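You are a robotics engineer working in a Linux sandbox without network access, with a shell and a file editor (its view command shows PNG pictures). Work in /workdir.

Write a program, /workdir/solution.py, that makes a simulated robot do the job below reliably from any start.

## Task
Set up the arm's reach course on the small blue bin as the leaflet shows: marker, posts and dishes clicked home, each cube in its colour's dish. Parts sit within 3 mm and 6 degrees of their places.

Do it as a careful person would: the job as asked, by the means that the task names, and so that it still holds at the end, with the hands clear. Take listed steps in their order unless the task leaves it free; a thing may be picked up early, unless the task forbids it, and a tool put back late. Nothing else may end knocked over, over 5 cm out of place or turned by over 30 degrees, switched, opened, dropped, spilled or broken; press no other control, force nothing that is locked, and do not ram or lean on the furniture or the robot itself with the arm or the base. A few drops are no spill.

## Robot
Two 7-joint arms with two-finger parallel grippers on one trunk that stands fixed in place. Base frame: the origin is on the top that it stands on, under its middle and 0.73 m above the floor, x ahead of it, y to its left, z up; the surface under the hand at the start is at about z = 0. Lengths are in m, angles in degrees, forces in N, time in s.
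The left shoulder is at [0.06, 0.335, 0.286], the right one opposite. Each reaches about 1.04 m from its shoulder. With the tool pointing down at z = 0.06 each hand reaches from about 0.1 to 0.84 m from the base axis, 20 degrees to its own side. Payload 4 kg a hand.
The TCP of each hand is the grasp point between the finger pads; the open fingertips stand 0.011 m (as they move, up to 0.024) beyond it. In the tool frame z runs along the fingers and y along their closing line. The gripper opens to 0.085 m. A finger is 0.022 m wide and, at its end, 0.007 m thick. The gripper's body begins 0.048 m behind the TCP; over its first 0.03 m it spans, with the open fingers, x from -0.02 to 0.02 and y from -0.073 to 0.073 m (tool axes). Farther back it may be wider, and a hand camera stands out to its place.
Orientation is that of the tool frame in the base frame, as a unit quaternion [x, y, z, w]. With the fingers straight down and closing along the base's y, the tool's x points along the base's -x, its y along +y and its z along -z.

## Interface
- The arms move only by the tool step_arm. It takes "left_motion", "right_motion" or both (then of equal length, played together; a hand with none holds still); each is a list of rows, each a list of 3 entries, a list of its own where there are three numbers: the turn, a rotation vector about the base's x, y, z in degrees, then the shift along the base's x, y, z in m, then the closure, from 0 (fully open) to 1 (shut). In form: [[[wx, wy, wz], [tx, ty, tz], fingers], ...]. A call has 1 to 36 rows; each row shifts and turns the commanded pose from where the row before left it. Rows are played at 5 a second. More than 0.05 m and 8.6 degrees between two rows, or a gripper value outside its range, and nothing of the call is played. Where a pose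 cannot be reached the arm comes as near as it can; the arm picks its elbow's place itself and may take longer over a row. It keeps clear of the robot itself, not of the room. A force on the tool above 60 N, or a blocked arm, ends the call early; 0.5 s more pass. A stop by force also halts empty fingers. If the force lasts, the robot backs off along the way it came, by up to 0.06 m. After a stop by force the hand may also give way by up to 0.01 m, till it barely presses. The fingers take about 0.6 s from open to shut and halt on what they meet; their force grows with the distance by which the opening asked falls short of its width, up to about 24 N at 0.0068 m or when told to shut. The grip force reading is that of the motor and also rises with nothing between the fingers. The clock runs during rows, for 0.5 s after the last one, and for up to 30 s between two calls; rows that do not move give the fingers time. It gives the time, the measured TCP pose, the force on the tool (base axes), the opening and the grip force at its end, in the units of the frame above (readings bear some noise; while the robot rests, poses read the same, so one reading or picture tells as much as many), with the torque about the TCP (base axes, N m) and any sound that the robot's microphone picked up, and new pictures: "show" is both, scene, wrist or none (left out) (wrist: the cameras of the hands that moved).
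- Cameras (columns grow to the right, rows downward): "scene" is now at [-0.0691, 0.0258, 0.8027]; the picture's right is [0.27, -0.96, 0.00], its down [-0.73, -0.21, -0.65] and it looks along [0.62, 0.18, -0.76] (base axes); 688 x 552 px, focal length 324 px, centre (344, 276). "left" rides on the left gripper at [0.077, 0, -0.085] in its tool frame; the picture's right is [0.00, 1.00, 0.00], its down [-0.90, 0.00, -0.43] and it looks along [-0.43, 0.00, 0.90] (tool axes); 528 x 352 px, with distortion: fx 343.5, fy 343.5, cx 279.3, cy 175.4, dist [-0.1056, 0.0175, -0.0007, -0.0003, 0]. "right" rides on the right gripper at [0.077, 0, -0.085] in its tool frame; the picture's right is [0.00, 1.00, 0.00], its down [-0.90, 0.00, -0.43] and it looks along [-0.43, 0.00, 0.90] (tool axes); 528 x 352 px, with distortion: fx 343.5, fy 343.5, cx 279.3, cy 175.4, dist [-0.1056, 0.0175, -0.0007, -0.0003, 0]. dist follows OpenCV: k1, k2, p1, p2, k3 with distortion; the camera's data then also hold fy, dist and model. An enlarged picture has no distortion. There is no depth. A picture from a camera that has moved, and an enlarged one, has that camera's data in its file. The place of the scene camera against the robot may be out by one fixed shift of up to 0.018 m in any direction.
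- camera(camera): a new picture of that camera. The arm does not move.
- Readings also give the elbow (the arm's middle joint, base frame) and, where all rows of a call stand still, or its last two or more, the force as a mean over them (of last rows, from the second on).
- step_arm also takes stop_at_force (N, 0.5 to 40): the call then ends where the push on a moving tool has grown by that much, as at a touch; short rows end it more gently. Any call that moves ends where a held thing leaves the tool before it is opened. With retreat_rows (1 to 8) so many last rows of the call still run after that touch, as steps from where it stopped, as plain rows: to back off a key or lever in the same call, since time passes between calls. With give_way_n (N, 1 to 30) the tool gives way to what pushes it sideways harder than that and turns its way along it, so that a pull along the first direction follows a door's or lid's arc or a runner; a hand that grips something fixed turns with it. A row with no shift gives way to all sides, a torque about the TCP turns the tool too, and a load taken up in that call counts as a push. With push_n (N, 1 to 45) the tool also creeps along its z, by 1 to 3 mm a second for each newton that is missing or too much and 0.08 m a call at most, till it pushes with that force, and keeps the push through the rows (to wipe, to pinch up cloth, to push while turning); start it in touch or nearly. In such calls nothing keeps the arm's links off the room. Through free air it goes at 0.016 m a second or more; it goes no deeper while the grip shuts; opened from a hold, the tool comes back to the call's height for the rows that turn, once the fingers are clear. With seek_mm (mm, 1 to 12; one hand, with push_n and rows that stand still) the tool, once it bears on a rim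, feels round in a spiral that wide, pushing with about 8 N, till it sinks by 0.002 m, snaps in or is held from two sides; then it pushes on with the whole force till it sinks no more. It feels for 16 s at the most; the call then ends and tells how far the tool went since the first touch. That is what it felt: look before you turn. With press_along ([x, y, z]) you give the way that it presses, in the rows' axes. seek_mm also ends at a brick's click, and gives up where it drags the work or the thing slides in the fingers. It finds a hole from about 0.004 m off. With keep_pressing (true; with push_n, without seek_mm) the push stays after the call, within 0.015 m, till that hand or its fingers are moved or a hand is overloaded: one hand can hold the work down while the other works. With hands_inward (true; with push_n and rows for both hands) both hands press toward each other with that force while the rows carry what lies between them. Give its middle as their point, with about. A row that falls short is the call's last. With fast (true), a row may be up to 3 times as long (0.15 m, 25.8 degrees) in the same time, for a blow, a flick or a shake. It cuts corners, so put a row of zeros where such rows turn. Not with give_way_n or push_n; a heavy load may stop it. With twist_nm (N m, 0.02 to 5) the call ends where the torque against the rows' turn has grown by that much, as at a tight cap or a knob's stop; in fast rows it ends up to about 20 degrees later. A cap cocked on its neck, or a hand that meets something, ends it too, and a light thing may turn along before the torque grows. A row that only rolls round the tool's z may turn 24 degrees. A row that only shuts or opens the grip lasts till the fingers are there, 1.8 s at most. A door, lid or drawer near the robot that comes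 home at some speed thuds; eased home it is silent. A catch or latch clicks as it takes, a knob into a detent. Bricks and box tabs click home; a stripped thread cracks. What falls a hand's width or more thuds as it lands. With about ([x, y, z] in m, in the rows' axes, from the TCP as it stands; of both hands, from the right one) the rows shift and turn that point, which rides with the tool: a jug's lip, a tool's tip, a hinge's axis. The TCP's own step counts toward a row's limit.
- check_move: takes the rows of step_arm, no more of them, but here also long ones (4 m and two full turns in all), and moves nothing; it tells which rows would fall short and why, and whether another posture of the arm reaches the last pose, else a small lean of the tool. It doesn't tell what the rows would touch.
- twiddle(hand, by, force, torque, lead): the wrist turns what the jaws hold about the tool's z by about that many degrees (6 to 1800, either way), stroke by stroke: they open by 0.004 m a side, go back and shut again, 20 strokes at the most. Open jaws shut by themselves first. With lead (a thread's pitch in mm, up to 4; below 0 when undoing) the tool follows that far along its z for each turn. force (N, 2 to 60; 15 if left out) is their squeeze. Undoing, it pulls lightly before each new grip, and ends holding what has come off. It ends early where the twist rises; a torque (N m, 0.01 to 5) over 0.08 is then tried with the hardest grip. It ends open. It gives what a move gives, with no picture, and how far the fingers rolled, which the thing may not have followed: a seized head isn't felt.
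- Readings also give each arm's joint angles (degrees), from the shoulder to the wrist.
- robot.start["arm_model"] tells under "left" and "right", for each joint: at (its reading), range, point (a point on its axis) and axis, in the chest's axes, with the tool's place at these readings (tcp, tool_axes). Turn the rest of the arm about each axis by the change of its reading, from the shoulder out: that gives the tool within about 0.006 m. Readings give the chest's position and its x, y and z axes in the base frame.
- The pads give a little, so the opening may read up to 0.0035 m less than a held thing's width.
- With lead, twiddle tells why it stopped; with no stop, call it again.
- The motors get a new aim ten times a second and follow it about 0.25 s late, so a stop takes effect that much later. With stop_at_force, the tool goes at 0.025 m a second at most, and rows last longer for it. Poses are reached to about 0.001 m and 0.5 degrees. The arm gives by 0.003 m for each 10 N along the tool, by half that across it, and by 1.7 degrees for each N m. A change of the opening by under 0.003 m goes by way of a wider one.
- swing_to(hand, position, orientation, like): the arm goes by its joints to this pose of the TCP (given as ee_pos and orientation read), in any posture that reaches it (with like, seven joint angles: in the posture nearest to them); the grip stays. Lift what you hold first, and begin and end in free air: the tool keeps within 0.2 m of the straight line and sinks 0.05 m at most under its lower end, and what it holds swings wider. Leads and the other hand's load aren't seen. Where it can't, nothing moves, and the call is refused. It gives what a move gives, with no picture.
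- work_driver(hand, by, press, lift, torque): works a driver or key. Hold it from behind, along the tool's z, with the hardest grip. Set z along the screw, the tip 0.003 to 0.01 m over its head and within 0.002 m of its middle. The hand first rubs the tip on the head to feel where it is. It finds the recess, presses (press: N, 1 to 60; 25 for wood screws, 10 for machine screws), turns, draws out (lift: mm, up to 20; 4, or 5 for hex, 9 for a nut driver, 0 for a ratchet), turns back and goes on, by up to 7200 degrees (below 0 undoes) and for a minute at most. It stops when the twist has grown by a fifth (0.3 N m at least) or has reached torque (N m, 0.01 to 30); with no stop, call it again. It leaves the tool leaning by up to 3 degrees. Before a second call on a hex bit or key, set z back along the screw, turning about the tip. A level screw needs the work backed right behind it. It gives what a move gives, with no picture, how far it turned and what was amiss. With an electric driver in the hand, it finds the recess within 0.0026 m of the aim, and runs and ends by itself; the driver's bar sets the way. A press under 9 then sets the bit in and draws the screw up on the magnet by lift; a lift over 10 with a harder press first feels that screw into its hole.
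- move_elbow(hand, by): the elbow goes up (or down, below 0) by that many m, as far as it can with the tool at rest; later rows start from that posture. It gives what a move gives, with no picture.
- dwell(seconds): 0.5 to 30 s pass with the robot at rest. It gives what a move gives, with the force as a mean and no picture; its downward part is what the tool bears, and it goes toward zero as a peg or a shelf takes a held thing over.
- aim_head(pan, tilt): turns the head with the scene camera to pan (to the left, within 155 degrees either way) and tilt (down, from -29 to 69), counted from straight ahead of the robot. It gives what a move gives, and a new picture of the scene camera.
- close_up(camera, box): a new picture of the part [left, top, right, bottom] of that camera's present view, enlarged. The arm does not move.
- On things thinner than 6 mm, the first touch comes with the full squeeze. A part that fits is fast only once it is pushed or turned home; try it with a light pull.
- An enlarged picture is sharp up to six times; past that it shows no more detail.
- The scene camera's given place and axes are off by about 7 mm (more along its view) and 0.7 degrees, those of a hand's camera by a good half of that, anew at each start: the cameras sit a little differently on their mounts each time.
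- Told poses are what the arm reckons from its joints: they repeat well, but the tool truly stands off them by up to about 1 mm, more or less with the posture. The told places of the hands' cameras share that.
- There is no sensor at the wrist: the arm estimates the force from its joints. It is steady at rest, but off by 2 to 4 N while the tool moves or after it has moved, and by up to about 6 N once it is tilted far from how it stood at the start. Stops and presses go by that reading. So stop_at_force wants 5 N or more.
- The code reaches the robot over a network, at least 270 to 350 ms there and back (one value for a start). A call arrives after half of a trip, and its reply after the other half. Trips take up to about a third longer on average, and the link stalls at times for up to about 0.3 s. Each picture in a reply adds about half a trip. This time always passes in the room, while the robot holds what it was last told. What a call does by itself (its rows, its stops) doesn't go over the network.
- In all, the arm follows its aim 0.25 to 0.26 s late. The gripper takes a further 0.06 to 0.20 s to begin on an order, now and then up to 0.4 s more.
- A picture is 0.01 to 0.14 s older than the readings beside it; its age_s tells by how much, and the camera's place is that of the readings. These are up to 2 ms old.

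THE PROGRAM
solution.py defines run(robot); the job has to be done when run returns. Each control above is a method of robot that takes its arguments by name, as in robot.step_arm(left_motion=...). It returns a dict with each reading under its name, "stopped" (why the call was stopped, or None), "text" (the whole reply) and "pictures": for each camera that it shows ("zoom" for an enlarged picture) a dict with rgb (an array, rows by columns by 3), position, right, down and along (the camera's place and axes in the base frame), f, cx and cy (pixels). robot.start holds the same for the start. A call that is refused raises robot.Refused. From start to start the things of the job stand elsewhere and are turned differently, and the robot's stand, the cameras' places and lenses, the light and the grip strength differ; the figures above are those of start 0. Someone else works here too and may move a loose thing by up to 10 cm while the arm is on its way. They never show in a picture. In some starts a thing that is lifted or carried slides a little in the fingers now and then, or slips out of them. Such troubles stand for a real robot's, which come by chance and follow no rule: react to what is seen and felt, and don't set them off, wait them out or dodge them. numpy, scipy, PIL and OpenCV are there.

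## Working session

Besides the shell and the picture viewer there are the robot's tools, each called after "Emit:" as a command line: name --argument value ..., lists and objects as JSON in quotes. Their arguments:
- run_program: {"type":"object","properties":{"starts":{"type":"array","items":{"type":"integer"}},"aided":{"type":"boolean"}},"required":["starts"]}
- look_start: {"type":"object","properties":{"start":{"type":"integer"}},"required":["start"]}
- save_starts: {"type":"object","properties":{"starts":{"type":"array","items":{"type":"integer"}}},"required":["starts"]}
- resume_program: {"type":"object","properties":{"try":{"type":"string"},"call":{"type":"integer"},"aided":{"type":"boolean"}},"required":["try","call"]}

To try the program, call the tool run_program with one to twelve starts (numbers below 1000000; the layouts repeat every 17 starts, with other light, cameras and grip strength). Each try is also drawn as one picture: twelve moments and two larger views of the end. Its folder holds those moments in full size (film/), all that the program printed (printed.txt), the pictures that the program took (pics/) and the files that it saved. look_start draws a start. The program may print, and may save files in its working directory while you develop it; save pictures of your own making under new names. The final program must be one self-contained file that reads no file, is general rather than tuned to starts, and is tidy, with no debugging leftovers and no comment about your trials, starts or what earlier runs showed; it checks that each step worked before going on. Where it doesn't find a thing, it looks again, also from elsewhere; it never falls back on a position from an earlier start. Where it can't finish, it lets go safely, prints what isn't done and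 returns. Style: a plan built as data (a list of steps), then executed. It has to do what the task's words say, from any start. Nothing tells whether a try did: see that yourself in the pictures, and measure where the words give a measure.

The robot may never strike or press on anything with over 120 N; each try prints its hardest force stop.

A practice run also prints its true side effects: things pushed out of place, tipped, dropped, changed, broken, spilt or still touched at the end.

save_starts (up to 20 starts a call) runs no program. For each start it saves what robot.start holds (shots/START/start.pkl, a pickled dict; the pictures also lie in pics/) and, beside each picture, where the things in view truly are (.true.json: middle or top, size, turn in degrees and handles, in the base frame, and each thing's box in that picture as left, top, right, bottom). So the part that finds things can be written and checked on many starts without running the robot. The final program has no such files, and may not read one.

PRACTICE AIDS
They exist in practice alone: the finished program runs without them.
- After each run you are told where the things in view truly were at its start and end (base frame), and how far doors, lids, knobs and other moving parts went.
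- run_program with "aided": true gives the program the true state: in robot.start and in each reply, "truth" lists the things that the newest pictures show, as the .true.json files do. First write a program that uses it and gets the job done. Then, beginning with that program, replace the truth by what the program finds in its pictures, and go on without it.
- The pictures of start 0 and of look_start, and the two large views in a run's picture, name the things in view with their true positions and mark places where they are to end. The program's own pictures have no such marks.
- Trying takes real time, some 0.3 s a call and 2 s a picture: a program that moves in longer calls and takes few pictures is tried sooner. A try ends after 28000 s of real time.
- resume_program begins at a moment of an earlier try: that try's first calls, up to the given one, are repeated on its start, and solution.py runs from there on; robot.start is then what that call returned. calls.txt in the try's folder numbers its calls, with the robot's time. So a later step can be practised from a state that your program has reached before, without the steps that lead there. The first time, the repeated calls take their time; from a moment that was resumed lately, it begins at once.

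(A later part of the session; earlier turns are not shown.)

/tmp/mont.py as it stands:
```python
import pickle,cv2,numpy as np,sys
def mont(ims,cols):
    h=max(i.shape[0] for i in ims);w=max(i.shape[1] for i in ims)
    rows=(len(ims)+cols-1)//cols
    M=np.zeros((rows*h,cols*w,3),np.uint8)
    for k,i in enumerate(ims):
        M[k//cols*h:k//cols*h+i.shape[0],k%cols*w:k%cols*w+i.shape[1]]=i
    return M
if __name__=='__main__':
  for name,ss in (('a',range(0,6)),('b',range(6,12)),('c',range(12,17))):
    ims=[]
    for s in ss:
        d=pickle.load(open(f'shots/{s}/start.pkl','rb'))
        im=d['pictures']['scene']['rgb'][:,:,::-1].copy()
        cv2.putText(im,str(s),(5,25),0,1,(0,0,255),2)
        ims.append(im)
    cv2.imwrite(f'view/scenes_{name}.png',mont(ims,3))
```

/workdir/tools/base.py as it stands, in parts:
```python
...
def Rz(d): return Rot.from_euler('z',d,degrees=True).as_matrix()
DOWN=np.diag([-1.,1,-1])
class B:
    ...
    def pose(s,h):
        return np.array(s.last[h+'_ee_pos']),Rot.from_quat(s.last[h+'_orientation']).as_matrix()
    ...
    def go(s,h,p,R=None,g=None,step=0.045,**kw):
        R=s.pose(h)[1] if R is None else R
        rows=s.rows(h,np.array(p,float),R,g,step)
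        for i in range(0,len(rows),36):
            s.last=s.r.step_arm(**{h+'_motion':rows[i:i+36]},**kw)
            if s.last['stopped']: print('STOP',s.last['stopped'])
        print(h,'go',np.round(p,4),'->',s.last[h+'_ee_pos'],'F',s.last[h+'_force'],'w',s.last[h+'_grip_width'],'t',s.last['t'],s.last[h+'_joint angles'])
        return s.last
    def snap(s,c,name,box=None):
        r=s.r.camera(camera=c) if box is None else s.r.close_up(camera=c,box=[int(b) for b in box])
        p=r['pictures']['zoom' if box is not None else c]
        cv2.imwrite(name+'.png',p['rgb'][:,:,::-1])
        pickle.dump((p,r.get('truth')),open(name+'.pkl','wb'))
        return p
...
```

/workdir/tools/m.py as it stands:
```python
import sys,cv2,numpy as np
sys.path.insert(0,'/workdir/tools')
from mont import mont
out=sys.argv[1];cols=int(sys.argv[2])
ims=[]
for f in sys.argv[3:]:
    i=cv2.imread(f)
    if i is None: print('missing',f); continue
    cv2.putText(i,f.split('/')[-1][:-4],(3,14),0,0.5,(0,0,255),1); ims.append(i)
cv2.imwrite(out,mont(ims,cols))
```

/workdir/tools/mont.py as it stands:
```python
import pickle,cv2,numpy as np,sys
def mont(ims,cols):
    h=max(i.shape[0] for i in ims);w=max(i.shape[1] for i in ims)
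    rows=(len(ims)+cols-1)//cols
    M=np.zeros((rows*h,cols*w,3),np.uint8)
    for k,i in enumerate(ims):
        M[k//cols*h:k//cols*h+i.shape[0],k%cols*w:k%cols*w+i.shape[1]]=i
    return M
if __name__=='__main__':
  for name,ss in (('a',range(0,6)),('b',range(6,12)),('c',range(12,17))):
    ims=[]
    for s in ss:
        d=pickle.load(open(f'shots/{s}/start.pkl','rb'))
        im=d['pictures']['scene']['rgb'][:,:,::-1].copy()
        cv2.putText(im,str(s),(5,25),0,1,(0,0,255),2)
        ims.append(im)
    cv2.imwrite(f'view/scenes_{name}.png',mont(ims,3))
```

View /workdir/view/a.png

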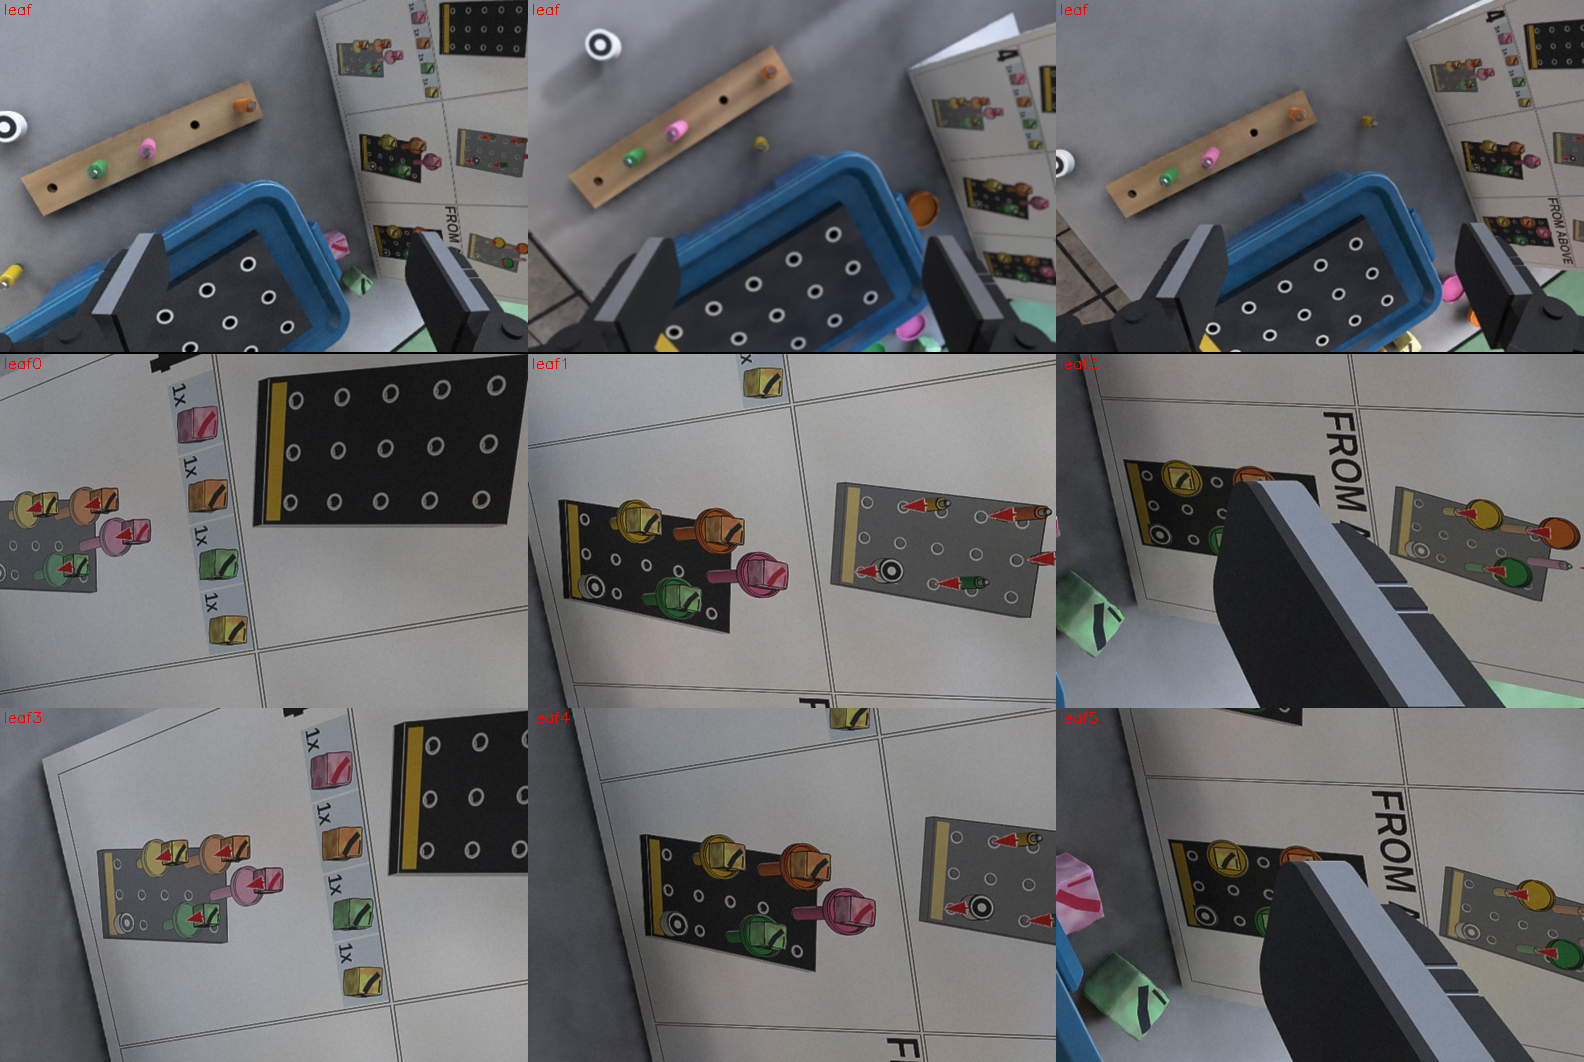

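```bash
cd /workdir; cat > tools/kin.py <<'E'
class Kin:
    def __init__(s,start,h):
        m=start['arm_model'][h]; C=np.array(start['chest axes']).T; c=np.array(start['chest position'])
        s.q0=np.radians(m['at']); s.lim=np.radians(m['range'])
        s.pt=np.array(m['point'])@C.T+c; s.ax=np.array(m['axis'])@C.T; s.ax/=np.linalg.norm(s.ax,axis=1)[:,None]
        s.tcp=C@np.array(m['tcp'])+c; s.R0=Rot.from_matrix(C@np.array(m['tool_axes']).T).as_matrix()
        s.K=[np.cross(np.eye(3),a) for a in s.ax]
    def fk(s,q):
        n=len(q); R=np.tile(np.eye(3),(n,1,1)); t=np.zeros((n,3)); P=[];A=[]
        for i in range(7):
            P.append(R@s.pt[i]+t); A.append(R@s.ax[i])
            d=(q[:,i]-s.q0[i])[:,None,None]; K=s.K[i]
            R=R@(np.eye(3)+np.sin(d)*K+(1-np.cos(d))*(K@K)); t=P[-1]-R@s.pt[i]
        return R@s.tcp+t,R@s.R0,np.stack(P,1),np.stack(A,1)
    def ik(s,p,R,q,it=60):
        q=q.copy()
        for k in range(it):
            x,X,P,A=s.fk(q)
            e=np.concatenate([p-x,0.3*Rot.from_matrix(R@X.transpose(0,2,1)).as_rotvec()],1)
            J=np.concatenate([np.cross(A,x[:,None]-P),0.3*A],2).transpose(0,2,1)
            dq=(J.transpose(0,2,1)@np.linalg.solve(J@J.transpose(0,2,1)+1e-3*np.eye(6),e[...,None]))[...,0]
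            dq*=np.minimum(1,0.4/(np.abs(dq).max(1,keepdims=True)+1e-9))
            q=np.clip(q+dq,s.lim[:,0]+0.02,s.lim[:,1]-0.02)
        return q,np.linalg.norm(e,axis=1)
def tool(yaw,tilt=0):
    # tilt>0: fingers lean toward the camera's side
    return Rz(yaw)@DOWN@Rot.from_euler('y',tilt,degrees=True).as_matrix()
def project(p,X):
    d=np.array(X)-p['position']; z=d@p['along']; x=d@p['right']/z; y=d@p['down']/z
    if 'dist' in p:
        k=p['dist']; r2=x*x+y*y; f=1+k[0]*r2+k[1]*r2*r2; x,y=x*f,y*f
    return np.array([p['f']*x+p['cx'],p['f']*y+p['cy']])
def zoom_at(b,c,P,X,name,z=6):
    H,W=P['rgb'].shape[:2]; w,h=W/z,H/z; uv=project(P,X)
    x0=np.clip(uv[0]-w/2,0,W-w);y0=np.clip(uv[1]-h/2,0,H-h)
    return b.snap(c,name,[x0,y0,x0+w,y0+h])
E
cat tools/base.py tools/kin.py > /tmp/k.py; cat >> /tmp/k.py <<'E'
d=pickle.load(open('shots/0/start.pkl','rb'))
for h in ('left','right'):
    k=Kin(d,h); print(h)
    x,X,P,A=k.fk(np.zeros((1,7))); print(np.round(x,4),np.round(X,3)); print(np.round(np.c_[P[0],A[0]],4))
k=Kin(d,'right')
print(k.fk(np.radians([[31.9, 65.3, -112.3, 42.8, 81.2, 104.3, 175.1],[44.5, 60.8, -8.7, 4.3, -18.3, 117.5, 143.2]]))[0],[0.4154, 0.2171, 0.35],[0.4146, 0.1983, 0.3427])
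k=Kin(d,'left')
print(k.fk(np.radians([[-38.7, 20.7, -0.2, 41.5, 0.2, 117.4, -141.5]]))[0],[0.3957, 0.5966, 0.5163])
E
python3 /tmp/k.py
cat tools/base.py tools/kin.py > solution.py; cat >> solution.py <<'E'
def run(robot):
    b=B(robot)
    b.go('right',[0.40,0.0,0.20],tool(0,-10))
    P=b.snap('right','a')
    zoom_at(b,'right',P,[0.474,0.011,0.016],'marker',5)
    zoom_at(b,'right',P,[0.531,-0.003,0.007],'post',5)
    zoom_at(b,'right',P,[0.431,0.127,0.05],'green',4)
    b.go('right',[0.42,-0.12,0.18],tool(30,-25))
    P=b.snap('right','a2')
    zoom_at(b,'right',P,[0.474,0.011,0.016],'marker2',5)
    zoom_at(b,'right',P,[0.531,-0.003,0.007],'post2',5)
    zoom_at(b,'right',P,[0.431,0.127,0.05],'green2',4)
    b.go('right',[0.35,-0.2,0.3],tool(0,0))
    b.go('left',[0.60,0.44,0.35],tool(0,0))
    b.go('left',[0.62,0.42,0.22],tool(-45,0))
    P=b.snap('left','b')
    zoom_at(b,'left',P,[0.597,0.454,0.016],'cube',5)
    zoom_at(b,'left',P,[0.715,0.356,0.012],'dish',5)
    b.go('left',[0.62,0.25,0.30],tool(-45,0))
    P=b.snap('left','c')
    zoom_at(b,'left',P,[0.592,0.228,0.133],'hole',6)
    P=b.snap('scene','s')
    zoom_at(b,'scene',P,[0.491,0.461,0.012],'sdish',12)
    zoom_at(b,'scene',P,[0.5,0.0,0.012],'smarker',12)
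E
```

```text
left
[[0.0599 0.3287 1.3304]] [[[-1.  0.  0.]
  [-0. -1. -0.]
  [ 0. -0.  1.]]]
[[ 5.9900e-02  3.3000e-01  1.5740e-01  0.0000e+00  0.0000e+00 -1.0000e+00]
 [ 5.9900e-02  3.3540e-01  2.8570e-01 -4.0000e-04  1.0000e+00  0.0000e+00]
 [ 5.9900e-02  3.4170e-01  4.9620e-01  0.0000e+00 -0.0000e+00  1.0000e+00]
 [ 5.9900e-02  3.3540e-01  7.0650e-01 -5.0000e-04  1.0000e+00 -0.0000e+00]
 [ 5.9900e-02  3.2900e-01  9.1500e-01  1.0000e-04 -1.0000e-04  1.0000e+00]
 [ 5.9900e-02  3.2890e-01  1.0209e+00 -5.0000e-04  1.0000e+00 -0.0000e+00]
 [ 5.9900e-02  3.2870e-01  1.1884e+00  0.0000e+00 -0.0000e+00  1.0000e+00]]
right
[[ 0.0601 -0.3286  1.3303]] [[[-1.     0.001 -0.   ]
  [-0.001 -1.    -0.   ]
  [-0.    -0.     1.   ]]]
[[ 6.0100e-02 -3.3000e-01  1.5740e-01  0.0000e+00  0.0000e+00  1.0000e+00]
 [ 6.0100e-02 -3.3540e-01  2.8570e-01 -5.0000e-04  1.0000e+00  0.0000e+00]
 [ 6.0100e-02 -3.4170e-01  4.9610e-01  1.0000e-04 -0.0000e+00 -1.0000e+00]
 [ 6.0100e-02 -3.3530e-01  7.0650e-01 -5.0000e-04  1.0000e+00  0.0000e+00]
 [ 6.0000e-02 -3.2900e-01  9.1500e-01  0.0000e+00  0.0000e+00 -1.0000e+00]
 [ 6.0100e-02 -3.2880e-01  1.0208e+00 -5.0000e-04  1.0000e+00 -0.0000e+00]
 [ 6.0000e-02 -3.2860e-01  1.1882e+00  0.0000e+00  0.0000e+00 -1.0000e+00]]
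[[0.4152369  0.21756674 0.35046174]
 [0.41524664 0.19836911 0.3427329 ]] [0.4154, 0.2171, 0.35] [0.4146, 0.1983, 0.3427]
[[0.39541949 0.59719226 0.51649457]] [0.3957, 0.5966, 0.5163]
```

Emit:
run_program --starts '[14]'

```text
start 14: the program ran to its end; ended at 21 s after 22 calls; force stops 0; side effects: none; picture: runs/005_start14/film.png
truly, at the start (base frame, m): target cube middle [0.779, 0.29, 0.016], turned -116.0 degrees; target cube middle [0.597, 0.454, 0.016], turned 78.0 degrees; target cube middle [0.861, 0.377, 0.016], turned -103.0 degrees; start marker middle [0.474, 0.011, 0.016], turned -86.0 degrees; target post middle [0.531, -0.003, 0.007], turned -128.0 degrees; target dish middle [0.715, 0.356, 0.012], turned -153.0 degrees; target post middle [0.431, 0.127, 0.038], turned 37.0 degrees; target dish middle [0.881, 0.268, 0.012], turned 118.0 degrees; target post middle [0.326, 0.266, 0.045], turned 37.0 degrees; target dish middle [0.491, 0.461, 0.012], turned -125.0 degrees; target post middle [0.396, 0.173, 0.052], turned 37.0 degrees; target dish middle [0.774, 0.409, 0.012], turned 51.0 degrees; post holder middle [0.396, 0.173, 0.009], turned 37.0 degrees; peg plate middle [0.592, 0.228, 0.125], turned 45.0 degrees; small bin lid middle [0.59, 0.23, 0.119], turned 45.0 degrees; small bin middle [0.59, 0.23, 0.063], turned 45.0 degrees
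truly, at the end (base frame, m): target cube middle [0.779, 0.29, 0.016], turned -116.0 degrees; target cube middle [0.597, 0.454, 0.016], turned 78.0 degrees; target cube middle [0.861, 0.377, 0.016], turned -103.0 degrees; target cube middle [0.658, 0.404, 0.016], turned 23.0 degrees; start marker middle [0.474, 0.011, 0.016], turned -86.0 degrees; target post middle [0.531, -0.003, 0.007], turned -128.0 degrees; target dish middle [0.715, 0.356, 0.012], turned -153.0 degrees; target post middle [0.431, 0.127, 0.038], turned 37.0 degrees; target dish middle [0.881, 0.268, 0.012], turned 118.0 degrees; target post middle [0.326, 0.266, 0.045], turned 37.0 degrees; target dish middle [0.491, 0.461, 0.012], turned -125.0 degrees; target post middle [0.396, 0.173, 0.052], turned 37.0 degrees; target dish middle [0.774, 0.409, 0.012], turned 51.0 degrees; peg plate middle [0.592, 0.228, 0.125], turned 45.0 degrees; small bin lid middle [0.59, 0.23, 0.119], turned 45.0 degrees; small bin middle [0.59, 0.23, 0.063], turned 45.0 degrees
right go [0.4 0.  0.2] -> [0.4, 0.0003, 0.2003] F [-0.5, 0.2, 1.5] w 0.0851 t 1.5 [49.4, 23.9, 0.7, 97.8, 9.2, 52.2, 125.8]
right go [ 0.42 -0.12  0.18] -> [0.4202, -0.12, 0.1795] F [0.5, 0.3, 1.2] w 0.0851 t 5.7 [22.5, 11.5, -8.6, 128.0, 6.8, 15.7, 173.7]
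right go [ 0.35 -0.2   0.3 ] -> [0.35, -0.2005, 0.3008] F [0.5, 1.4, -1.2] w 0.0851 t 9.8 [19.8, 2.3, -4.3, 105.4, 0.2, 71.8, 155.5]
left go [0.6  0.44 0.35] -> [0.5998, 0.4389, 0.3492] F [0.4, -0.3, 0.4] w 0.0851 t 12.3 [141.3, -47.0, 107.5, 52.1, 45.8, 104.4, 167.7]
left go [0.62 0.42 0.22] -> [0.6107, 0.4277, 0.2746] F [-0.2, -0.5, 0.9] w 0.0851 t 14.2 [141.3, -70.5, 67.9, 63.6, 81.2, 117.6, 175.3]
left go [0.62 0.25 0.3 ] -> [0.6145, 0.3268, 0.2879] F [-0.4, 0.4, 1.6] w 0.0851 t 18.2 [151.0, -68.3, 69.3, 63.0, 78.3, 116.9, 175.4]
```

```bash
cd /workdir; R=runs/005_start14; python3 tools/m.py view/a.png 3 $R/{marker,post,green,marker2,post2,green2,cube,dish,hole}.png; python3 tools/m.py view/b.png 2 $R/{sdish,smarker}.png; python3 -c "
import pickle
for s in range(17):
    d=pickle.load(open(f'shots/{s}/start.pkl','rb')); print(s,d['left_joint angles'],d['right_joint angles'],[(round(p['f']),p['cx'],p['cy'],p['rgb'].shape[:2]) for p in d['pictures'].values()],d['pictures']['left']['dist'][:2])
"
```

```text
0 [-4.8, 6.3, 27.0, 86.9, -2.8, 87.5, -148.2] [54.1, 27.3, 3.1, 65.4, -1.5, 87.3, 128.8] [(324, 344.0, 276.0, (552, 688)), (344, 279.3, 175.4, (352, 528)), (344, 279.3, 175.4, (352, 528))] [-0.1056  0.0175]
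1 [-0.4, 5.6, 34.0, 82.8, -3.1, 92.6, -145.8] [49.1, 23.5, 0.2, 71.4, -0.1, 85.0, 131.0] [(293, 344.0, 276.0, (552, 688)), (344, 279.3, 175.4, (352, 528)), (344, 279.3, 175.4, (352, 528))] [-0.1056  0.0175]
2 [-23.0, -2.2, -3.4, 83.0, -0.1, 99.2, -160.4] [50.3, 24.7, 3.3, 49.3, -1.5, 106.0, 132.4] [(258, 344.0, 276.0, (552, 688)), (344, 279.3, 175.4, (352, 528)), (344, 279.3, 175.4, (352, 528))] [-0.1056  0.0175]
3 [-7.4, 10.0, 37.8, 78.2, -6.1, 93.7, -135.6] [49.8, 22.6, 2.3, 72.8, -0.9, 84.5, 132.5] [(283, 344.0, 276.0, (552, 688)), (344, 279.3, 175.4, (352, 528)), (344, 279.3, 175.4, (352, 528))] [-0.1056  0.0175]
4 [1.0, 8.2, 30.5, 87.9, -4.1, 85.1, -150.6] [103.1, -27.1, 72.0, 97.4, 25.6, 91.5, 147.4] [(325, 344.0, 276.0, (552, 688)), (344, 279.3, 175.4, (352, 528)), (344, 279.3, 175.4, (352, 528))] [-0.1056  0.0175]
5 [-12.3, 0.2, 1.1, 85.1, 0.0, 94.7, -166.5] [-106.8, -15.8, -82.2, 89.8, -15.6, 92.3, -155.6] [(263, 344.0, 276.0, (552, 688)), (344, 279.3, 175.4, (352, 528)), (344, 279.3, 175.4, (352, 528))] [-0.1056  0.0175]
6 [11.3, 20.4, 53.4, 79.2, -16.3, 88.3, -139.2] [49.0, 21.9, 2.2, 63.9, -0.9, 94.2, 132.9] [(296, 344.0, 276.0, (552, 688)), (344, 279.3, 175.4, (352, 528)), (344, 279.3, 175.4, (352, 528))] [-0.1056  0.0175]
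7 [93.1, -26.4, 54.1, 88.8, 22.1, 106.3, 144.3] [54.0, 27.2, 3.1, 65.6, -1.4, 87.2, 128.8] [(262, 344.0, 276.0, (552, 688)), (344, 279.3, 175.4, (352, 528)), (344, 279.3, 175.4, (352, 528))] [-0.1056  0.0175]
8 [-17.0, -1.9, 2.1, 80.1, 0.1, 101.8, -160.9] [51.2, 25.7, 0.7, 68.1, -0.3, 86.2, 129.4] [(353, 344.0, 276.0, (552, 688)), (344, 279.3, 175.4, (352, 528)), (344, 279.3, 175.4, (352, 528))] [-0.1056  0.0175]
9 [-4.0, 14.9, 37.3, 77.8, -9.0, 90.2, -139.7] [54.3, 27.5, 3.2, 65.1, -1.5, 87.3, 128.7] [(297, 344.0, 276.0, (552, 688)), (344, 279.3, 175.4, (352, 528)), (344, 279.3, 175.4, (352, 528))] [-0.1056  0.0175]
10 [-10.2, 9.7, 28.2, 84.0, -4.6, 87.4, -141.8] [47.9, 20.5, 2.2, 76.0, -0.7, 83.5, 134.3] [(268, 344.0, 276.0, (552, 688)), (344, 279.3, 175.4, (352, 528)), (344, 279.3, 175.4, (352, 528))] [-0.1056  0.0175]
11 [-30.5, -3.1, -8.8, 87.4, -0.5, 95.6, -158.2] [50.0, 22.0, 3.5, 68.3, -1.4, 89.7, 133.1] [(292, 344.0, 276.0, (552, 688)), (344, 279.3, 175.4, (352, 528)), (344, 279.3, 175.4, (352, 528))] [-0.1056  0.0175]
12 [-19.3, -0.2, 5.3, 88.6, 0.0, 91.6, -155.4] [54.3, 27.4, 3.2, 65.2, -1.5, 87.3, 128.7] [(332, 344.0, 276.0, (552, 688)), (344, 279.3, 175.4, (352, 528)), (344, 279.3, 175.4, (352, 528))] [-0.1056  0.0175]
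13 [21.8, 13.2, 53.5, 87.0, -10.6, 85.1, -148.1] [49.3, 23.3, 0.7, 71.7, -0.3, 84.9, 131.4] [(325, 344.0, 276.0, (552, 688)), (344, 279.3, 175.4, (352, 528)), (344, 279.3, 175.4, (352, 528))] [-0.1056  0.0175]
14 [81.1, -24.5, 51.0, 95.7, 19.1, 99.7, 150.6] [48.1, 22.5, -0.1, 73.0, 0.0, 84.5, 131.8] [(270, 344.0, 276.0, (552, 688)), (344, 279.3, 175.4, (352, 528)), (344, 279.3, 175.4, (352, 528))] [-0.1056  0.0175]
15 [4.2, 12.4, 26.2, 83.2, -5.4, 85.7, -158.1] [49.8, 24.8, -0.5, 69.5, 0.2, 85.7, 129.7] [(354, 344.0, 276.0, (552, 688)), (344, 279.3, 175.4, (352, 528)), (344, 279.3, 175.4, (352, 528))] [-0.1056  0.0175]
16 [5.0, 8.4, 35.5, 85.9, -4.8, 87.4, -149.8] [49.9, 23.3, 1.6, 71.7, -0.6, 85.0, 131.6] [(323, 344.0, 276.0, (552, 688)), (344, 279.3, 175.4, (352, 528)), (344, 279.3, 175.4, (352, 528))] [-0.1056  0.0175]
```

View /workdir/view/a.png

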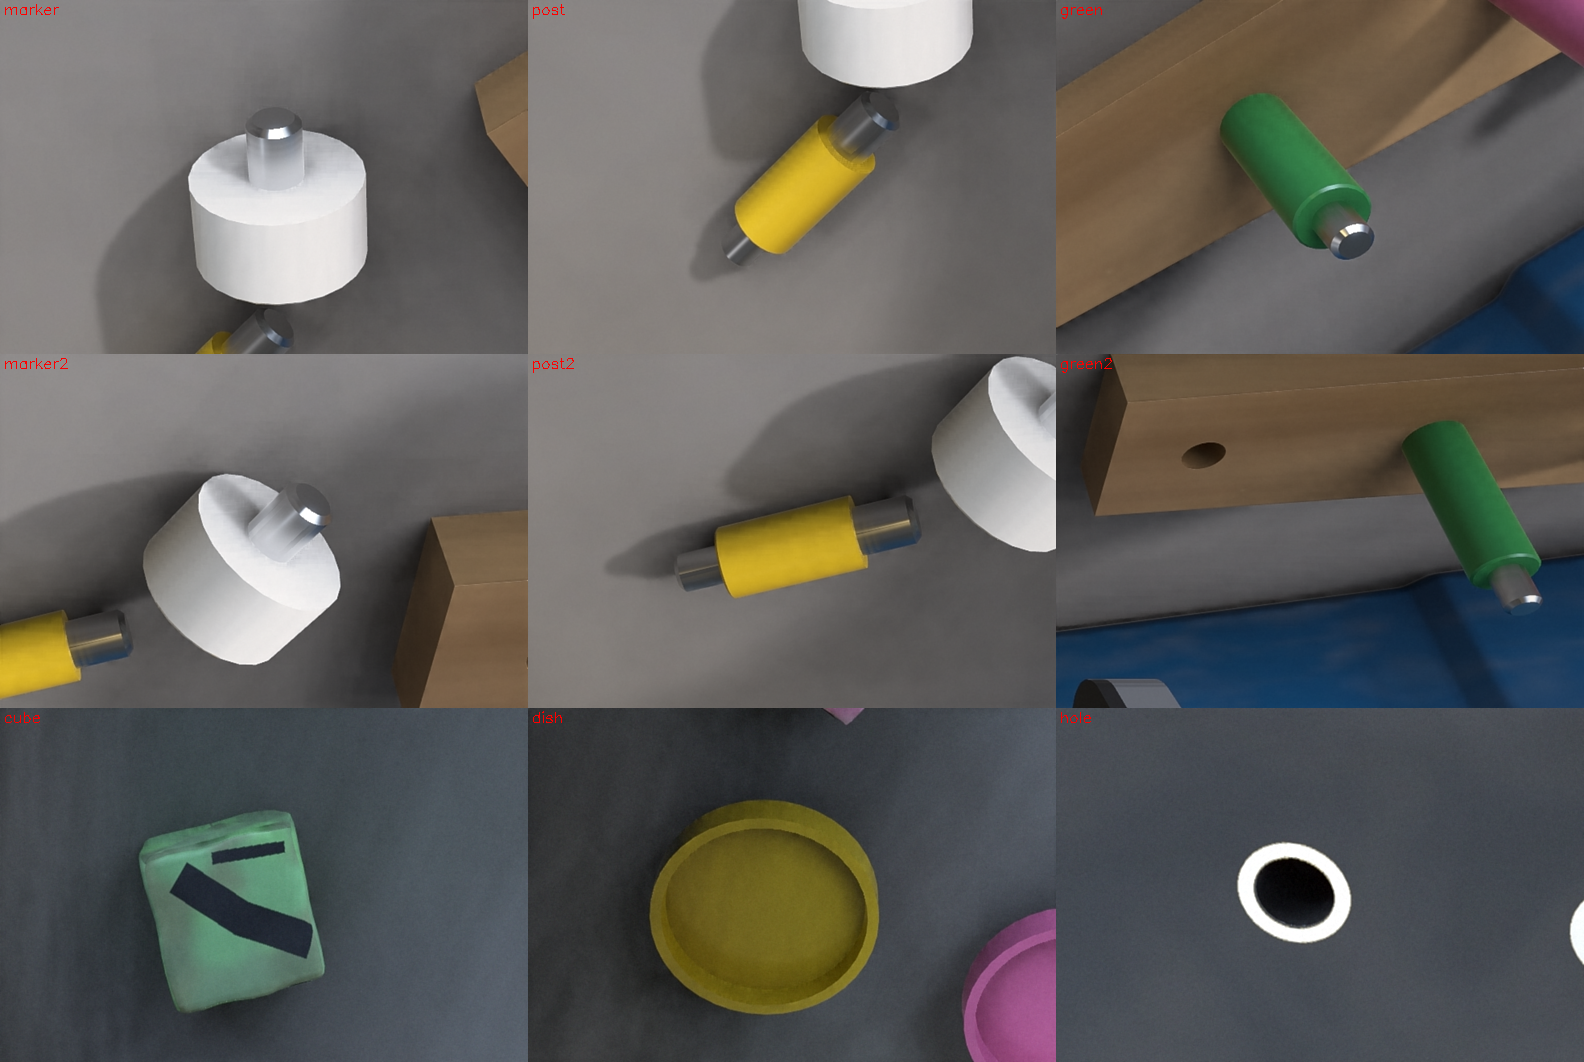

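View /workdir/view/b.png

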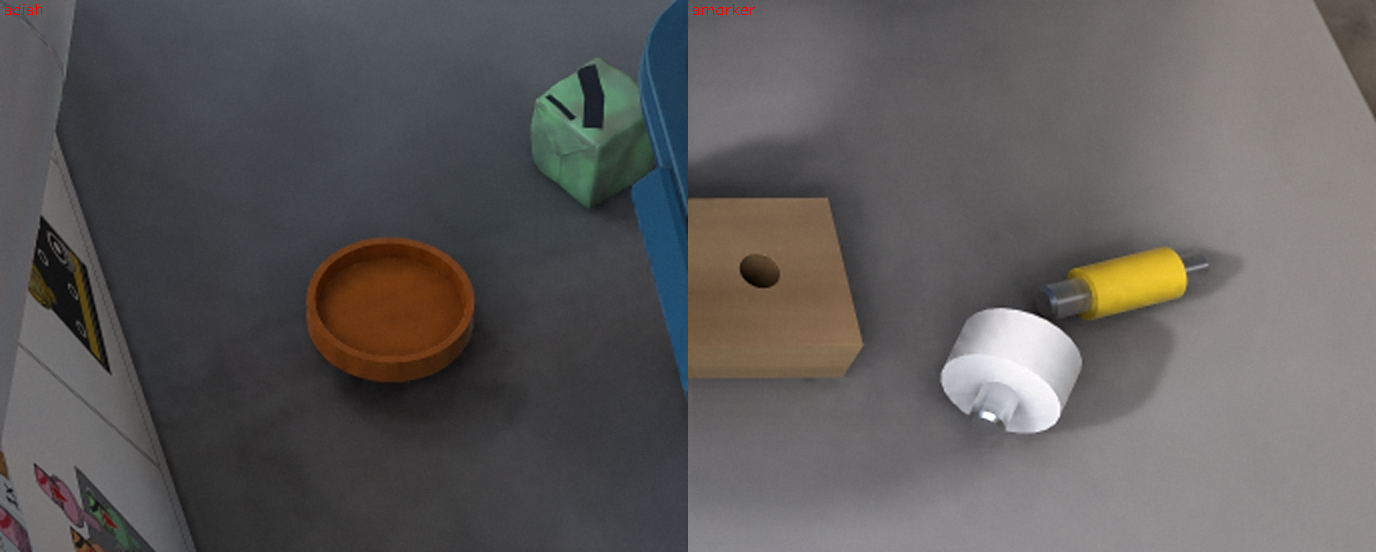

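```bash
cd /workdir; cat > /tmp/g.py <<'E'
import pickle,cv2,numpy as np
def rays(p,uv):
    uv=np.array(uv,float).reshape(-1,1,2)
    K=np.array([[p['f'],0,p['cx']],[0,p['f'],p['cy']],[0,0,1]])
    n=cv2.undistortPoints(uv,K,np.array(p.get('dist',np.zeros(5)))).reshape(-1,2)
    return n[:,:1]*p['right']+n[:,1:]*p['down']+p['along']
for f in ['runs/005_start14/c.pkl','runs/003_start0/leaf.pkl','runs/004_start6/leaf.pkl']:
    p,_=pickle.load(open(f,'rb'))
    g=p['rgb'].min(2)
    m=(g>130).astype(np.uint8)
    cs,h=cv2.findContours(m,cv2.RETR_CCOMP,cv2.CHAIN_APPROX_NONE)
    out=[]
    for c,hh in zip(cs,h[0]):
        if hh[3]>=0 and 15<len(c)<80:
            e=cv2.fitEllipse(c); r=rays(p,[e[0]])[0]
            X=p['position']+r*(0.133-p['position'][2])/r[2]
            d=X[:2]-[0.592,0.228]; a=np.radians(45)
            out.append((round(1000*(d[0]*np.cos(a)+d[1]*np.sin(a)),1),round(1000*(-d[0]*np.sin(a)+d[1]*np.cos(a)),1)))
    print(sorted([(float(a),float(b)) for a,b in out if abs(a)<70 and abs(b)<120]))
E
python3 /tmp/g.py
```

```text
[(-49.7, -1.2), (-49.7, 44.3), (-49.7, 89.8), (-49.5, -46.6), (-5.0, 89.9), (-4.9, -1.0), (-4.9, 44.4), (-4.8, -46.3), (39.6, 44.6), (39.6, 90.1), (39.7, -91.2), (39.7, -46.0), (39.7, -0.7)]
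[(-45.9, 94.8), (-45.5, 48.6), (-45.3, 2.2), (-0.8, 94.9), (-0.2, 48.6), (0.1, 2.3), (44.5, 95.0), (45.1, 48.8), (45.7, 2.5)]
[(-48.2, 97.2), (-47.9, 51.8), (-47.6, 6.2), (-47.0, -39.3), (-46.5, -85.0), (-4.1, 97.6), (-3.7, 52.2), (-3.1, 6.5), (-2.6, -39.2), (40.0, 97.6), (40.7, 52.4), (41.1, 6.7)]
```

```bash
cd /workdir; mkdir -p src; cat > src/k.py <<'E'
def turn(axis, angle):
    """Rotation matrices about one of the axes 'x', 'y', 'z' (radians, any shape)."""
    angle = np.asarray(angle, float)
    vectors = angle.reshape(-1, 1) * np.eye(3)["xyz".index(axis)]
    return Rotation.from_rotvec(vectors).as_matrix().reshape(angle.shape + (3, 3))


class Arm:
    """Kinematics of one arm, from the model that the robot tells."""

    def __init__(self, start, side):
        model = start["arm_model"][side]
        axes, origin = np.array(start["chest axes"]).T, np.array(start["chest position"])
        self.side = side
        self.told = np.radians(model["at"])
        self.limit = np.radians(model["range"])
        self.points = np.array(model["point"]) @ axes.T + origin
        self.axes = unit(np.array(model["axis"]) @ axes.T)
        self.tcp = axes @ model["tcp"] + origin
        self.tool = Rotation.from_matrix(axes @ np.array(model["tool_axes"]).T).as_matrix()
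        tcp, tool, points, axes = (v[0] for v in self.forward(np.zeros((1, 7))))
        self.sign = np.sign(axes[:, 1] + axes[:, 2])
        self.upright_tool = tool
        self.shoulder = np.append(points[0, :2], points[1, 2])
        self.upper, self.fore, self.hand = np.diff([points[1, 2], points[3, 2], points[5, 2], tcp[2]])

    def forward(self, joints):
        """TCP, tool axes, joint points and joint axes for rows of joint angles."""
        rot, shift = np.tile(np.eye(3), (len(joints), 1, 1)), np.zeros((len(joints), 3))
        points, axes = [], []
        for point, axis, angle in zip(self.points, self.axes, (joints - self.told).T):
            points.append(rot @ point + shift)
            axes.append(rot @ axis)
            rot = rot @ Rotation.from_rotvec(angle[:, None] * axis).as_matrix()
            shift = points[-1] - rot @ point
        return rot @ self.tcp + shift, rot @ self.tool, np.stack(points, 1), np.stack(axes, 1)

    def inverse(self, tcp, tool, swivel=0.0):
        """Elbow-up joint angles for rows of poses, and the room (radians) left to the limits."""
        reach = tcp - self.hand * tool[:, :, 2] - self.shoulder
        cos_bend = ((reach ** 2).sum(1) - self.upper ** 2 - self.fore ** 2) / (2 * self.upper * self.fore)
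        bend = np.arccos(np.clip(cos_bend, -1, 1))
        ahead, aside = (self.fore * np.sin(bend) * f(swivel) for f in (np.cos, np.sin))
        radius = np.hypot(reach[:, 0], reach[:, 1])
        flat = np.sqrt(np.maximum(radius ** 2 - aside ** 2, 0))
        pan = np.arctan2(reach[:, 1], reach[:, 0]) - np.arctan2(aside, flat)
        lift = np.arctan2(flat, reach[:, 2]) - np.arctan2(ahead, self.upper + self.fore * np.cos(bend))
        swivel = swivel + np.zeros_like(pan)
        forearm = turn("z", pan) @ turn("y", lift) @ turn("z", swivel) @ turn("y", bend)
        wrist = forearm.transpose(0, 2, 1) @ tool @ self.upright_tool.T
        roll = np.arctan2(wrist[:, 1, 2], wrist[:, 0, 2])
        pitch = np.arccos(np.clip(wrist[:, 2, 2], -1, 1))
        spin = np.arctan2(wrist[:, 2, 1], -wrist[:, 2, 0])
        joints = wrap(np.stack([pan, lift, swivel, bend, roll, pitch, spin], 1)) * self.sign
        room = np.minimum(joints - self.limit[:, 0], self.limit[:, 1] - joints).min(1)
        room = np.minimum.reduce([room, pitch - np.radians(12), bend - np.radians(10), radius - np.abs(aside)+1*(radius>np.abs(aside))])
        return joints, room
def unit(v):
    v = np.asarray(v, float)
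    return v / np.linalg.norm(v, axis=-1, keepdims=True)
def wrap(a): return (a+np.pi)%(2*np.pi)-np.pi
E
cat > tools/exp.py <<'E'
Rotation=Rot
import time
def swing(b,arm,p,R,sw=0.):
    q,room=arm.inverse(np.array([p],float),np.array([R]),sw)
    h=arm.side
    try:
        b.last=b.r.swing_to(hand=h,position=list(map(float,p)),orientation=Rot.from_matrix(R).as_quat().tolist(),like=np.degrees(q[0]).tolist())
    except b.r.Refused as e:
        print('REFUSED',e); return
    print(h,'swing',np.round(p,4),'->',b.last[h+'_ee_pos'],'t',b.last['t'],'want',np.degrees(q[0]).round(),'got',b.last[h+'_joint angles'],b.last['stopped'])
def grip(b,h,g):
    b.grip[h]=g
    b.last=b.r.step_arm(**{h+'_motion':[[[0,0,0],[0,0,0],g]]})
    print('grip',g,b.last[h+'_grip_width'],b.last[h+'_grasp_force'],b.last[h+'_force'],b.last['t'])
E
cat tools/base.py tools/kin.py tools/exp.py src/k.py > solution.py; cat >> solution.py <<'E'
def run(robot):
    t0=time.time()
    b=B(robot); L=Arm(robot.start,'left'); Rr=Arm(robot.start,'right')
    swing(b,Rr,[0.25,-0.55,0.35],tool(-120,0))
    print(b.last['text'])
    swing(b,L,[0.45,0.3,0.36],tool(-90,0))
    eye=robot.start['pictures']['scene']['position']
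    c=np.array([0.42,0.12,0.45]); v=unit(c-eye)
    z=unit(np.cross(v,[0,0,1])); z=unit(z+0.8*np.cross(v,z))
    for nm,x in (('side',np.cross(z,v)),('front',-v)):
        R=np.stack([x,np.cross(z,x),z],1)
        swing(b,L,c+0.07*z,R)
        P=b.snap('scene',nm+'0')
        zoom_at(b,'scene',P,c,nm,3.2)
        pickle.dump(b.pose('left'),open(nm+'_pose.pkl','wb'))
    grip(b,'left',0.6)
    zoom_at(b,'scene',P,c,'front2',3.2)
    grip(b,'left',0.0)
    k=0
    for p,y,t in [([0.62,0.24,0.26],-180,0),([0.56,0.24,0.30],-90,0),([0.56,0.20,0.30],-270,0),([0.56,0.24,0.34],-25,0),([0.58,0.22,0.28],-135,25),([0.58,0.22,0.30],-225,-10)]:
        swing(b,L,p,tool(y,t))
        b.snap('left','cal%d'%k); k+=1
    print('real',time.time()-t0)
E
```

```text
(no output)
```

Emit:
run_program --starts '[14]'

```text
start 14: the program ran to its end; ended at 94 s after 23 calls; force stops 0; side effects: none; picture: runs/006_start14/film.png
truly, at the start (base frame, m): target cube middle [0.779, 0.29, 0.016], turned -116.0 degrees; target cube middle [0.597, 0.454, 0.016], turned 78.0 degrees; target cube middle [0.861, 0.377, 0.016], turned -103.0 degrees; start marker middle [0.474, 0.011, 0.016], turned -86.0 degrees; target post middle [0.531, -0.003, 0.007], turned -128.0 degrees; target dish middle [0.715, 0.356, 0.012], turned -153.0 degrees; target post middle [0.431, 0.127, 0.038], turned 37.0 degrees; target dish middle [0.881, 0.268, 0.012], turned 118.0 degrees; target post middle [0.326, 0.266, 0.045], turned 37.0 degrees; target dish middle [0.491, 0.461, 0.012], turned -125.0 degrees; target post middle [0.396, 0.173, 0.052], turned 37.0 degrees; target dish middle [0.774, 0.409, 0.012], turned 51.0 degrees; post holder middle [0.396, 0.173, 0.009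], turned 37.0 degrees; peg plate middle [0.592, 0.228, 0.125], turned 45.0 degrees; small bin lid middle [0.59, 0.23, 0.119], turned 45.0 degrees; small bin middle [0.59, 0.23, 0.063], turned 45.0 degrees
truly, at the end (base frame, m): target cube middle [0.597, 0.454, 0.016], turned 78.0 degrees; target cube middle [0.861, 0.377, 0.016], turned -103.0 degrees; target cube middle [0.658, 0.404, 0.016], turned 23.0 degrees; start marker middle [0.474, 0.011, 0.016], turned -86.0 degrees; target post middle [0.531, -0.003, 0.007], turned -128.0 degrees; target dish middle [0.715, 0.356, 0.012], turned -153.0 degrees; target post middle [0.431, 0.127, 0.038], turned 37.0 degrees; target dish middle [0.881, 0.268, 0.012], turned 118.0 degrees; target post middle [0.326, 0.266, 0.045], turned 37.0 degrees; target dish middle [0.491, 0.461, 0.012], turned -125.0 degrees; target post middle [0.396, 0.173, 0.052], turned 37.0 degrees; target dish middle [0.774, 0.409, 0.012], turned 51.0 degrees; peg plate middle [0.592, 0.228, 0.125], turned 45.0 degrees; small bin lid middle [0.59, 0.23, 0.119], turned 45.0 degrees; small bin middle [0.59, 0.23, 0.063], turned 45.0 degrees; post holder middle [0.396, 0.173, 0.009], turned 37.0 degrees
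right swing [ 0.25 -0.55  0.35] -> [0.2495, -0.5497, 0.3496] t 5.1 want [-49.  -3.  -0. 101.  -0.  81. 109.] got [-47.4, -2.9, 1.9, 101.5, 0.2, 81.4, 109.4] None
t: 5.1
left_ee_pos: [0.3081, 0.3413, 0.4165]
left_orientation: [0.0, 1.0, 0.0, 0.0]
left_force: [-0.3, 0.4, 0.3]
left_wrist_torque: [-0.05, -0.11, 0.03]
left_grip_width: 0.0851
left_grasp_force: 0.0
left_joint angles: [81.1, -24.5, 51.0, 95.7, 19.1, 99.7, 150.6]
left_elbow: [0.041, 0.4989, 0.6711]
right_ee_pos: [0.2495, -0.5497, 0.3496]
right_orientation: [0.866, 0.501, -0.001, 0.001]
right_force: [2.0, 2.2, -1.6]
right_wrist_torque: [-0.15, 0.27, 0.03]
right_grip_width: 0.0851
right_grasp_force: 0.0
right_joint angles: [-47.4, -2.9, 1.9, 101.5, 0.2, 81.4, 109.4]
right_elbow: [0.0421, -0.3181, 0.7057]
chest position: [-0.0001, -0.0001, 0.2858]
chest axes: [[1.0, 0.0, 0.0], [0.0, 1.0, 0.0], [0.0, 0.0, 1.0]]
head pan, tilt: [35.3, 58.5]
left swing [0.45 0.3  0.36] -> [0.4503, 0.3003, 0.36] t 18.5 want [  4.  11.   0.  85.  -0.  85. -94.] got [5.2, 10.8, 1.2, 84.6, -0.1, 84.7, -94.0] None
left swing [0.404  0.0625 0.4134] -> [0.4044, 0.0624, 0.4133] t 28.0 want [  2.  17.   0.  94. -56.  90.  75.] got [-0.9, 17.2, -3.4, 94.1, -55.2, 89.5, 74.5] None
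left swing [0.404  0.0625 0.4134] -> [0.4042, 0.0624, 0.4133] t 34.7 want [  2.  17.   0.  94. -56.  90. 165.] got [-0.3, 16.9, -2.7, 94.2, -55.2, 89.5, 164.9] None
grip 0.6 0.0343 0.0 [0.0, -0.8, -0.6] 37.5
grip 0.0 0.0847 0.0 [-0.1, -0.9, -0.5] 39.8
left swing [0.62 0.24 0.26] -> [0.6198, 0.2401, 0.2601] t 49.5 want [ 9. 38.  0. 61. -0. 81. -9.] got [9.5, 37.4, 1.4, 61.8, -1.0, 80.7, -8.0] None
left swing [0.56 0.24 0.3 ] -> [0.5595, 0.2398, 0.2999] t 55.7 want [  10.   28.    0.   71.   -0.   81. -100.] got [11.4, 27.6, 2.3, 71.4, -1.1, 80.7, -99.3] None
left swing [0.56 0.2  0.3 ] -> [0.5598, 0.1998, 0.2995] t 66.1 want [15. 29.  0. 69.  0. 82. 75.] got [13.2, 29.2, -2.4, 68.9, 1.3, 81.8, 74.4] None
left swing [0.56 0.24 0.34] -> [0.56, 0.2402, 0.3405] t 79.7 want [  10.   27.    0.   64.    0.   88. -165.] got [11.8, 27.3, 3.1, 64.4, -1.3, 88.3, -164.0] None
left swing [0.58 0.22 0.28] -> [0.5802, 0.2205, 0.2805] t 85.6 want [ 25.  25.   0.  85.  26.  64. -81.] got [25.4, 24.7, 0.5, 85.1, 26.0, 63.4, -80.5] None
left swing [0.58 0.22 0.3 ] -> [0.5805, 0.2198, 0.3] t 92.8 want [15. 39.  0. 53.  5. 97. 30.] got [14.8, 38.8, 0.1, 52.8, 5.0, 97.0, 30.6] None
real 63.7476441860199
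```

```bash
cd /workdir; cat tools/base.py tools/kin.py > /tmp/g.py; cat >> /tmp/g.py <<'E'
from scipy.optimize import least_squares
D='runs/006_start14/'
outs=[]
for nm,ps,ax in (('side','side',0),('front','front',1),('front2','front',1)):
    p,_=pickle.load(open(D+nm+'.pkl','rb')); t,R=pickle.load(open(D+ps+'_pose.pkl','rb'))
    zs=np.arange(0.04,-0.22,-0.0005); us=np.arange(-0.09,0.12,0.0005) if ax==0 else np.arange(-0.09,0.09,0.0005)
    X=t+zs[:,None,None]*R[:,2]+us[None,:,None]*R[:,ax]
    uv=project(p,X.reshape(-1,3)).T.reshape(len(zs),len(us),2).astype(np.float32)
    im=cv2.remap(p['rgb'][:,:,::-1],uv[...,0],uv[...,1],cv2.INTER_LINEAR)
    im=(255*(im/255.)**0.6).astype(np.uint8)
    im=cv2.resize(im,None,fx=1.5,fy=1.5)
    for z in np.arange(0.04,-0.22,-0.02):
        y=int((0.04-z)/0.0005*1.5); cv2.line(im,(0,y),(im.shape[1],y),(0,255,255),1); cv2.putText(im,'%d'%round(z*1000),(0,y-2),0,0.4,(0,0,255),1)
    for u in np.arange(-0.08,us[-1],0.02):
        x=int((u-us[0])/0.0005*1.5); cv2.line(im,(x,0),(x,im.shape[0]),(0,255,255),1); cv2.putText(im,'%d'%round(u*1000),(x,12),0,0.4,(0,0,255),1)
    outs.append(im)
cv2.imwrite('view/a.png',np.hstack(outs))
def rays(p,uv):
    uv=np.array(uv,float).reshape(-1,1,2)
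    K=np.array([[p['f'],0,p['cx']],[0,p['f'],p['cy']],[0,0,1]])
    return cv2.undistortPoints(uv,K,np.array(p.get('dist',np.zeros(5)))).reshape(-1,2)
obs=[]
for k in range(6):
    p,_=pickle.load(open(D+'cal%d.pkl'%k,'rb'))
    g=cv2.resize(p['rgb'].min(2),None,fx=4,fy=4,interpolation=cv2.INTER_CUBIC)
    m=(g>130).astype(np.uint8)
    cs,h=cv2.findContours(m,cv2.RETR_CCOMP,cv2.CHAIN_APPROX_NONE)
    C=np.stack([p['right'],p['down'],p['along']],1)
    for c,hh in zip(cs,h[0]):
        if hh[3]>=0 and 60<len(c)<400:
            e=cv2.fitEllipse(cs[hh[3]]); n=rays(p,[(np.array(e[0])+0.5)/4-0.5])[0]; r=C@np.r_[n,1]
            X=p['position']+r*(0.133-p['position'][2])/r[2]
            d=Rz(-45)[:2,:2]@(X[:2]-[0.590,0.230]); ij=np.round(d/0.045)
            if np.abs(d-ij*0.045).max()<0.012 and abs(ij[0])<2 and abs(ij[1])<3 and len(cs[hh[3]])<2*len(c): obs.append((k,p['position'],C,n,ij))
print(np.bincount([o[0] for o in obs]))
def res(x,pitch=None):
    out=[]
    for k,P,C,n,ij in obs:
        X=np.r_[x[6:8],x[9]]+Rz(x[8])@np.r_[ij*x[10:12],0]
        c=Rot.from_rotvec(x[3:6]).as_matrix().T@(C.T@(X-P)-x[:3])
        out.append((c[:2]/c[2]-n)*343)
    return np.ravel(out)
s=least_squares(res,np.r_[np.zeros(6),0.59,0.23,45,0.133,0.045,0.045],x_scale='jac')
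print(s.x.round(5),res(s.x).std())
r=res(s.x).reshape(-1,2)
for k in range(6): print(k,r[[o[0]==k for o in obs]].mean(0).round(2),r[[o[0]==k for o in obs]].std(0).round(2))
E
python3 /tmp/g.py; python3 tools/m.py view/b.png 3 runs/006_start14/cal?.png
```

```text
[13 14 15 15 13 12]
[ 3.820000e-03 -2.420000e-03 -5.490000e-03 -5.800000e-03  8.010000e-03
  5.990000e-03  5.910700e-01  2.291200e-01  4.492859e+01  1.330200e-01
  4.520000e-02  4.618000e-02] 0.12574372951484544
0 [-0.06 -0.02] [0.06 0.07]
1 [0.23 0.04] [0.06 0.07]
2 [ 0.14 -0.08] [0.08 0.09]
3 [-0.16 -0.04] [0.04 0.06]
4 [-0.05  0.03] [0.05 0.03]
5 [-0.14  0.08] [0.05 0.06]
```

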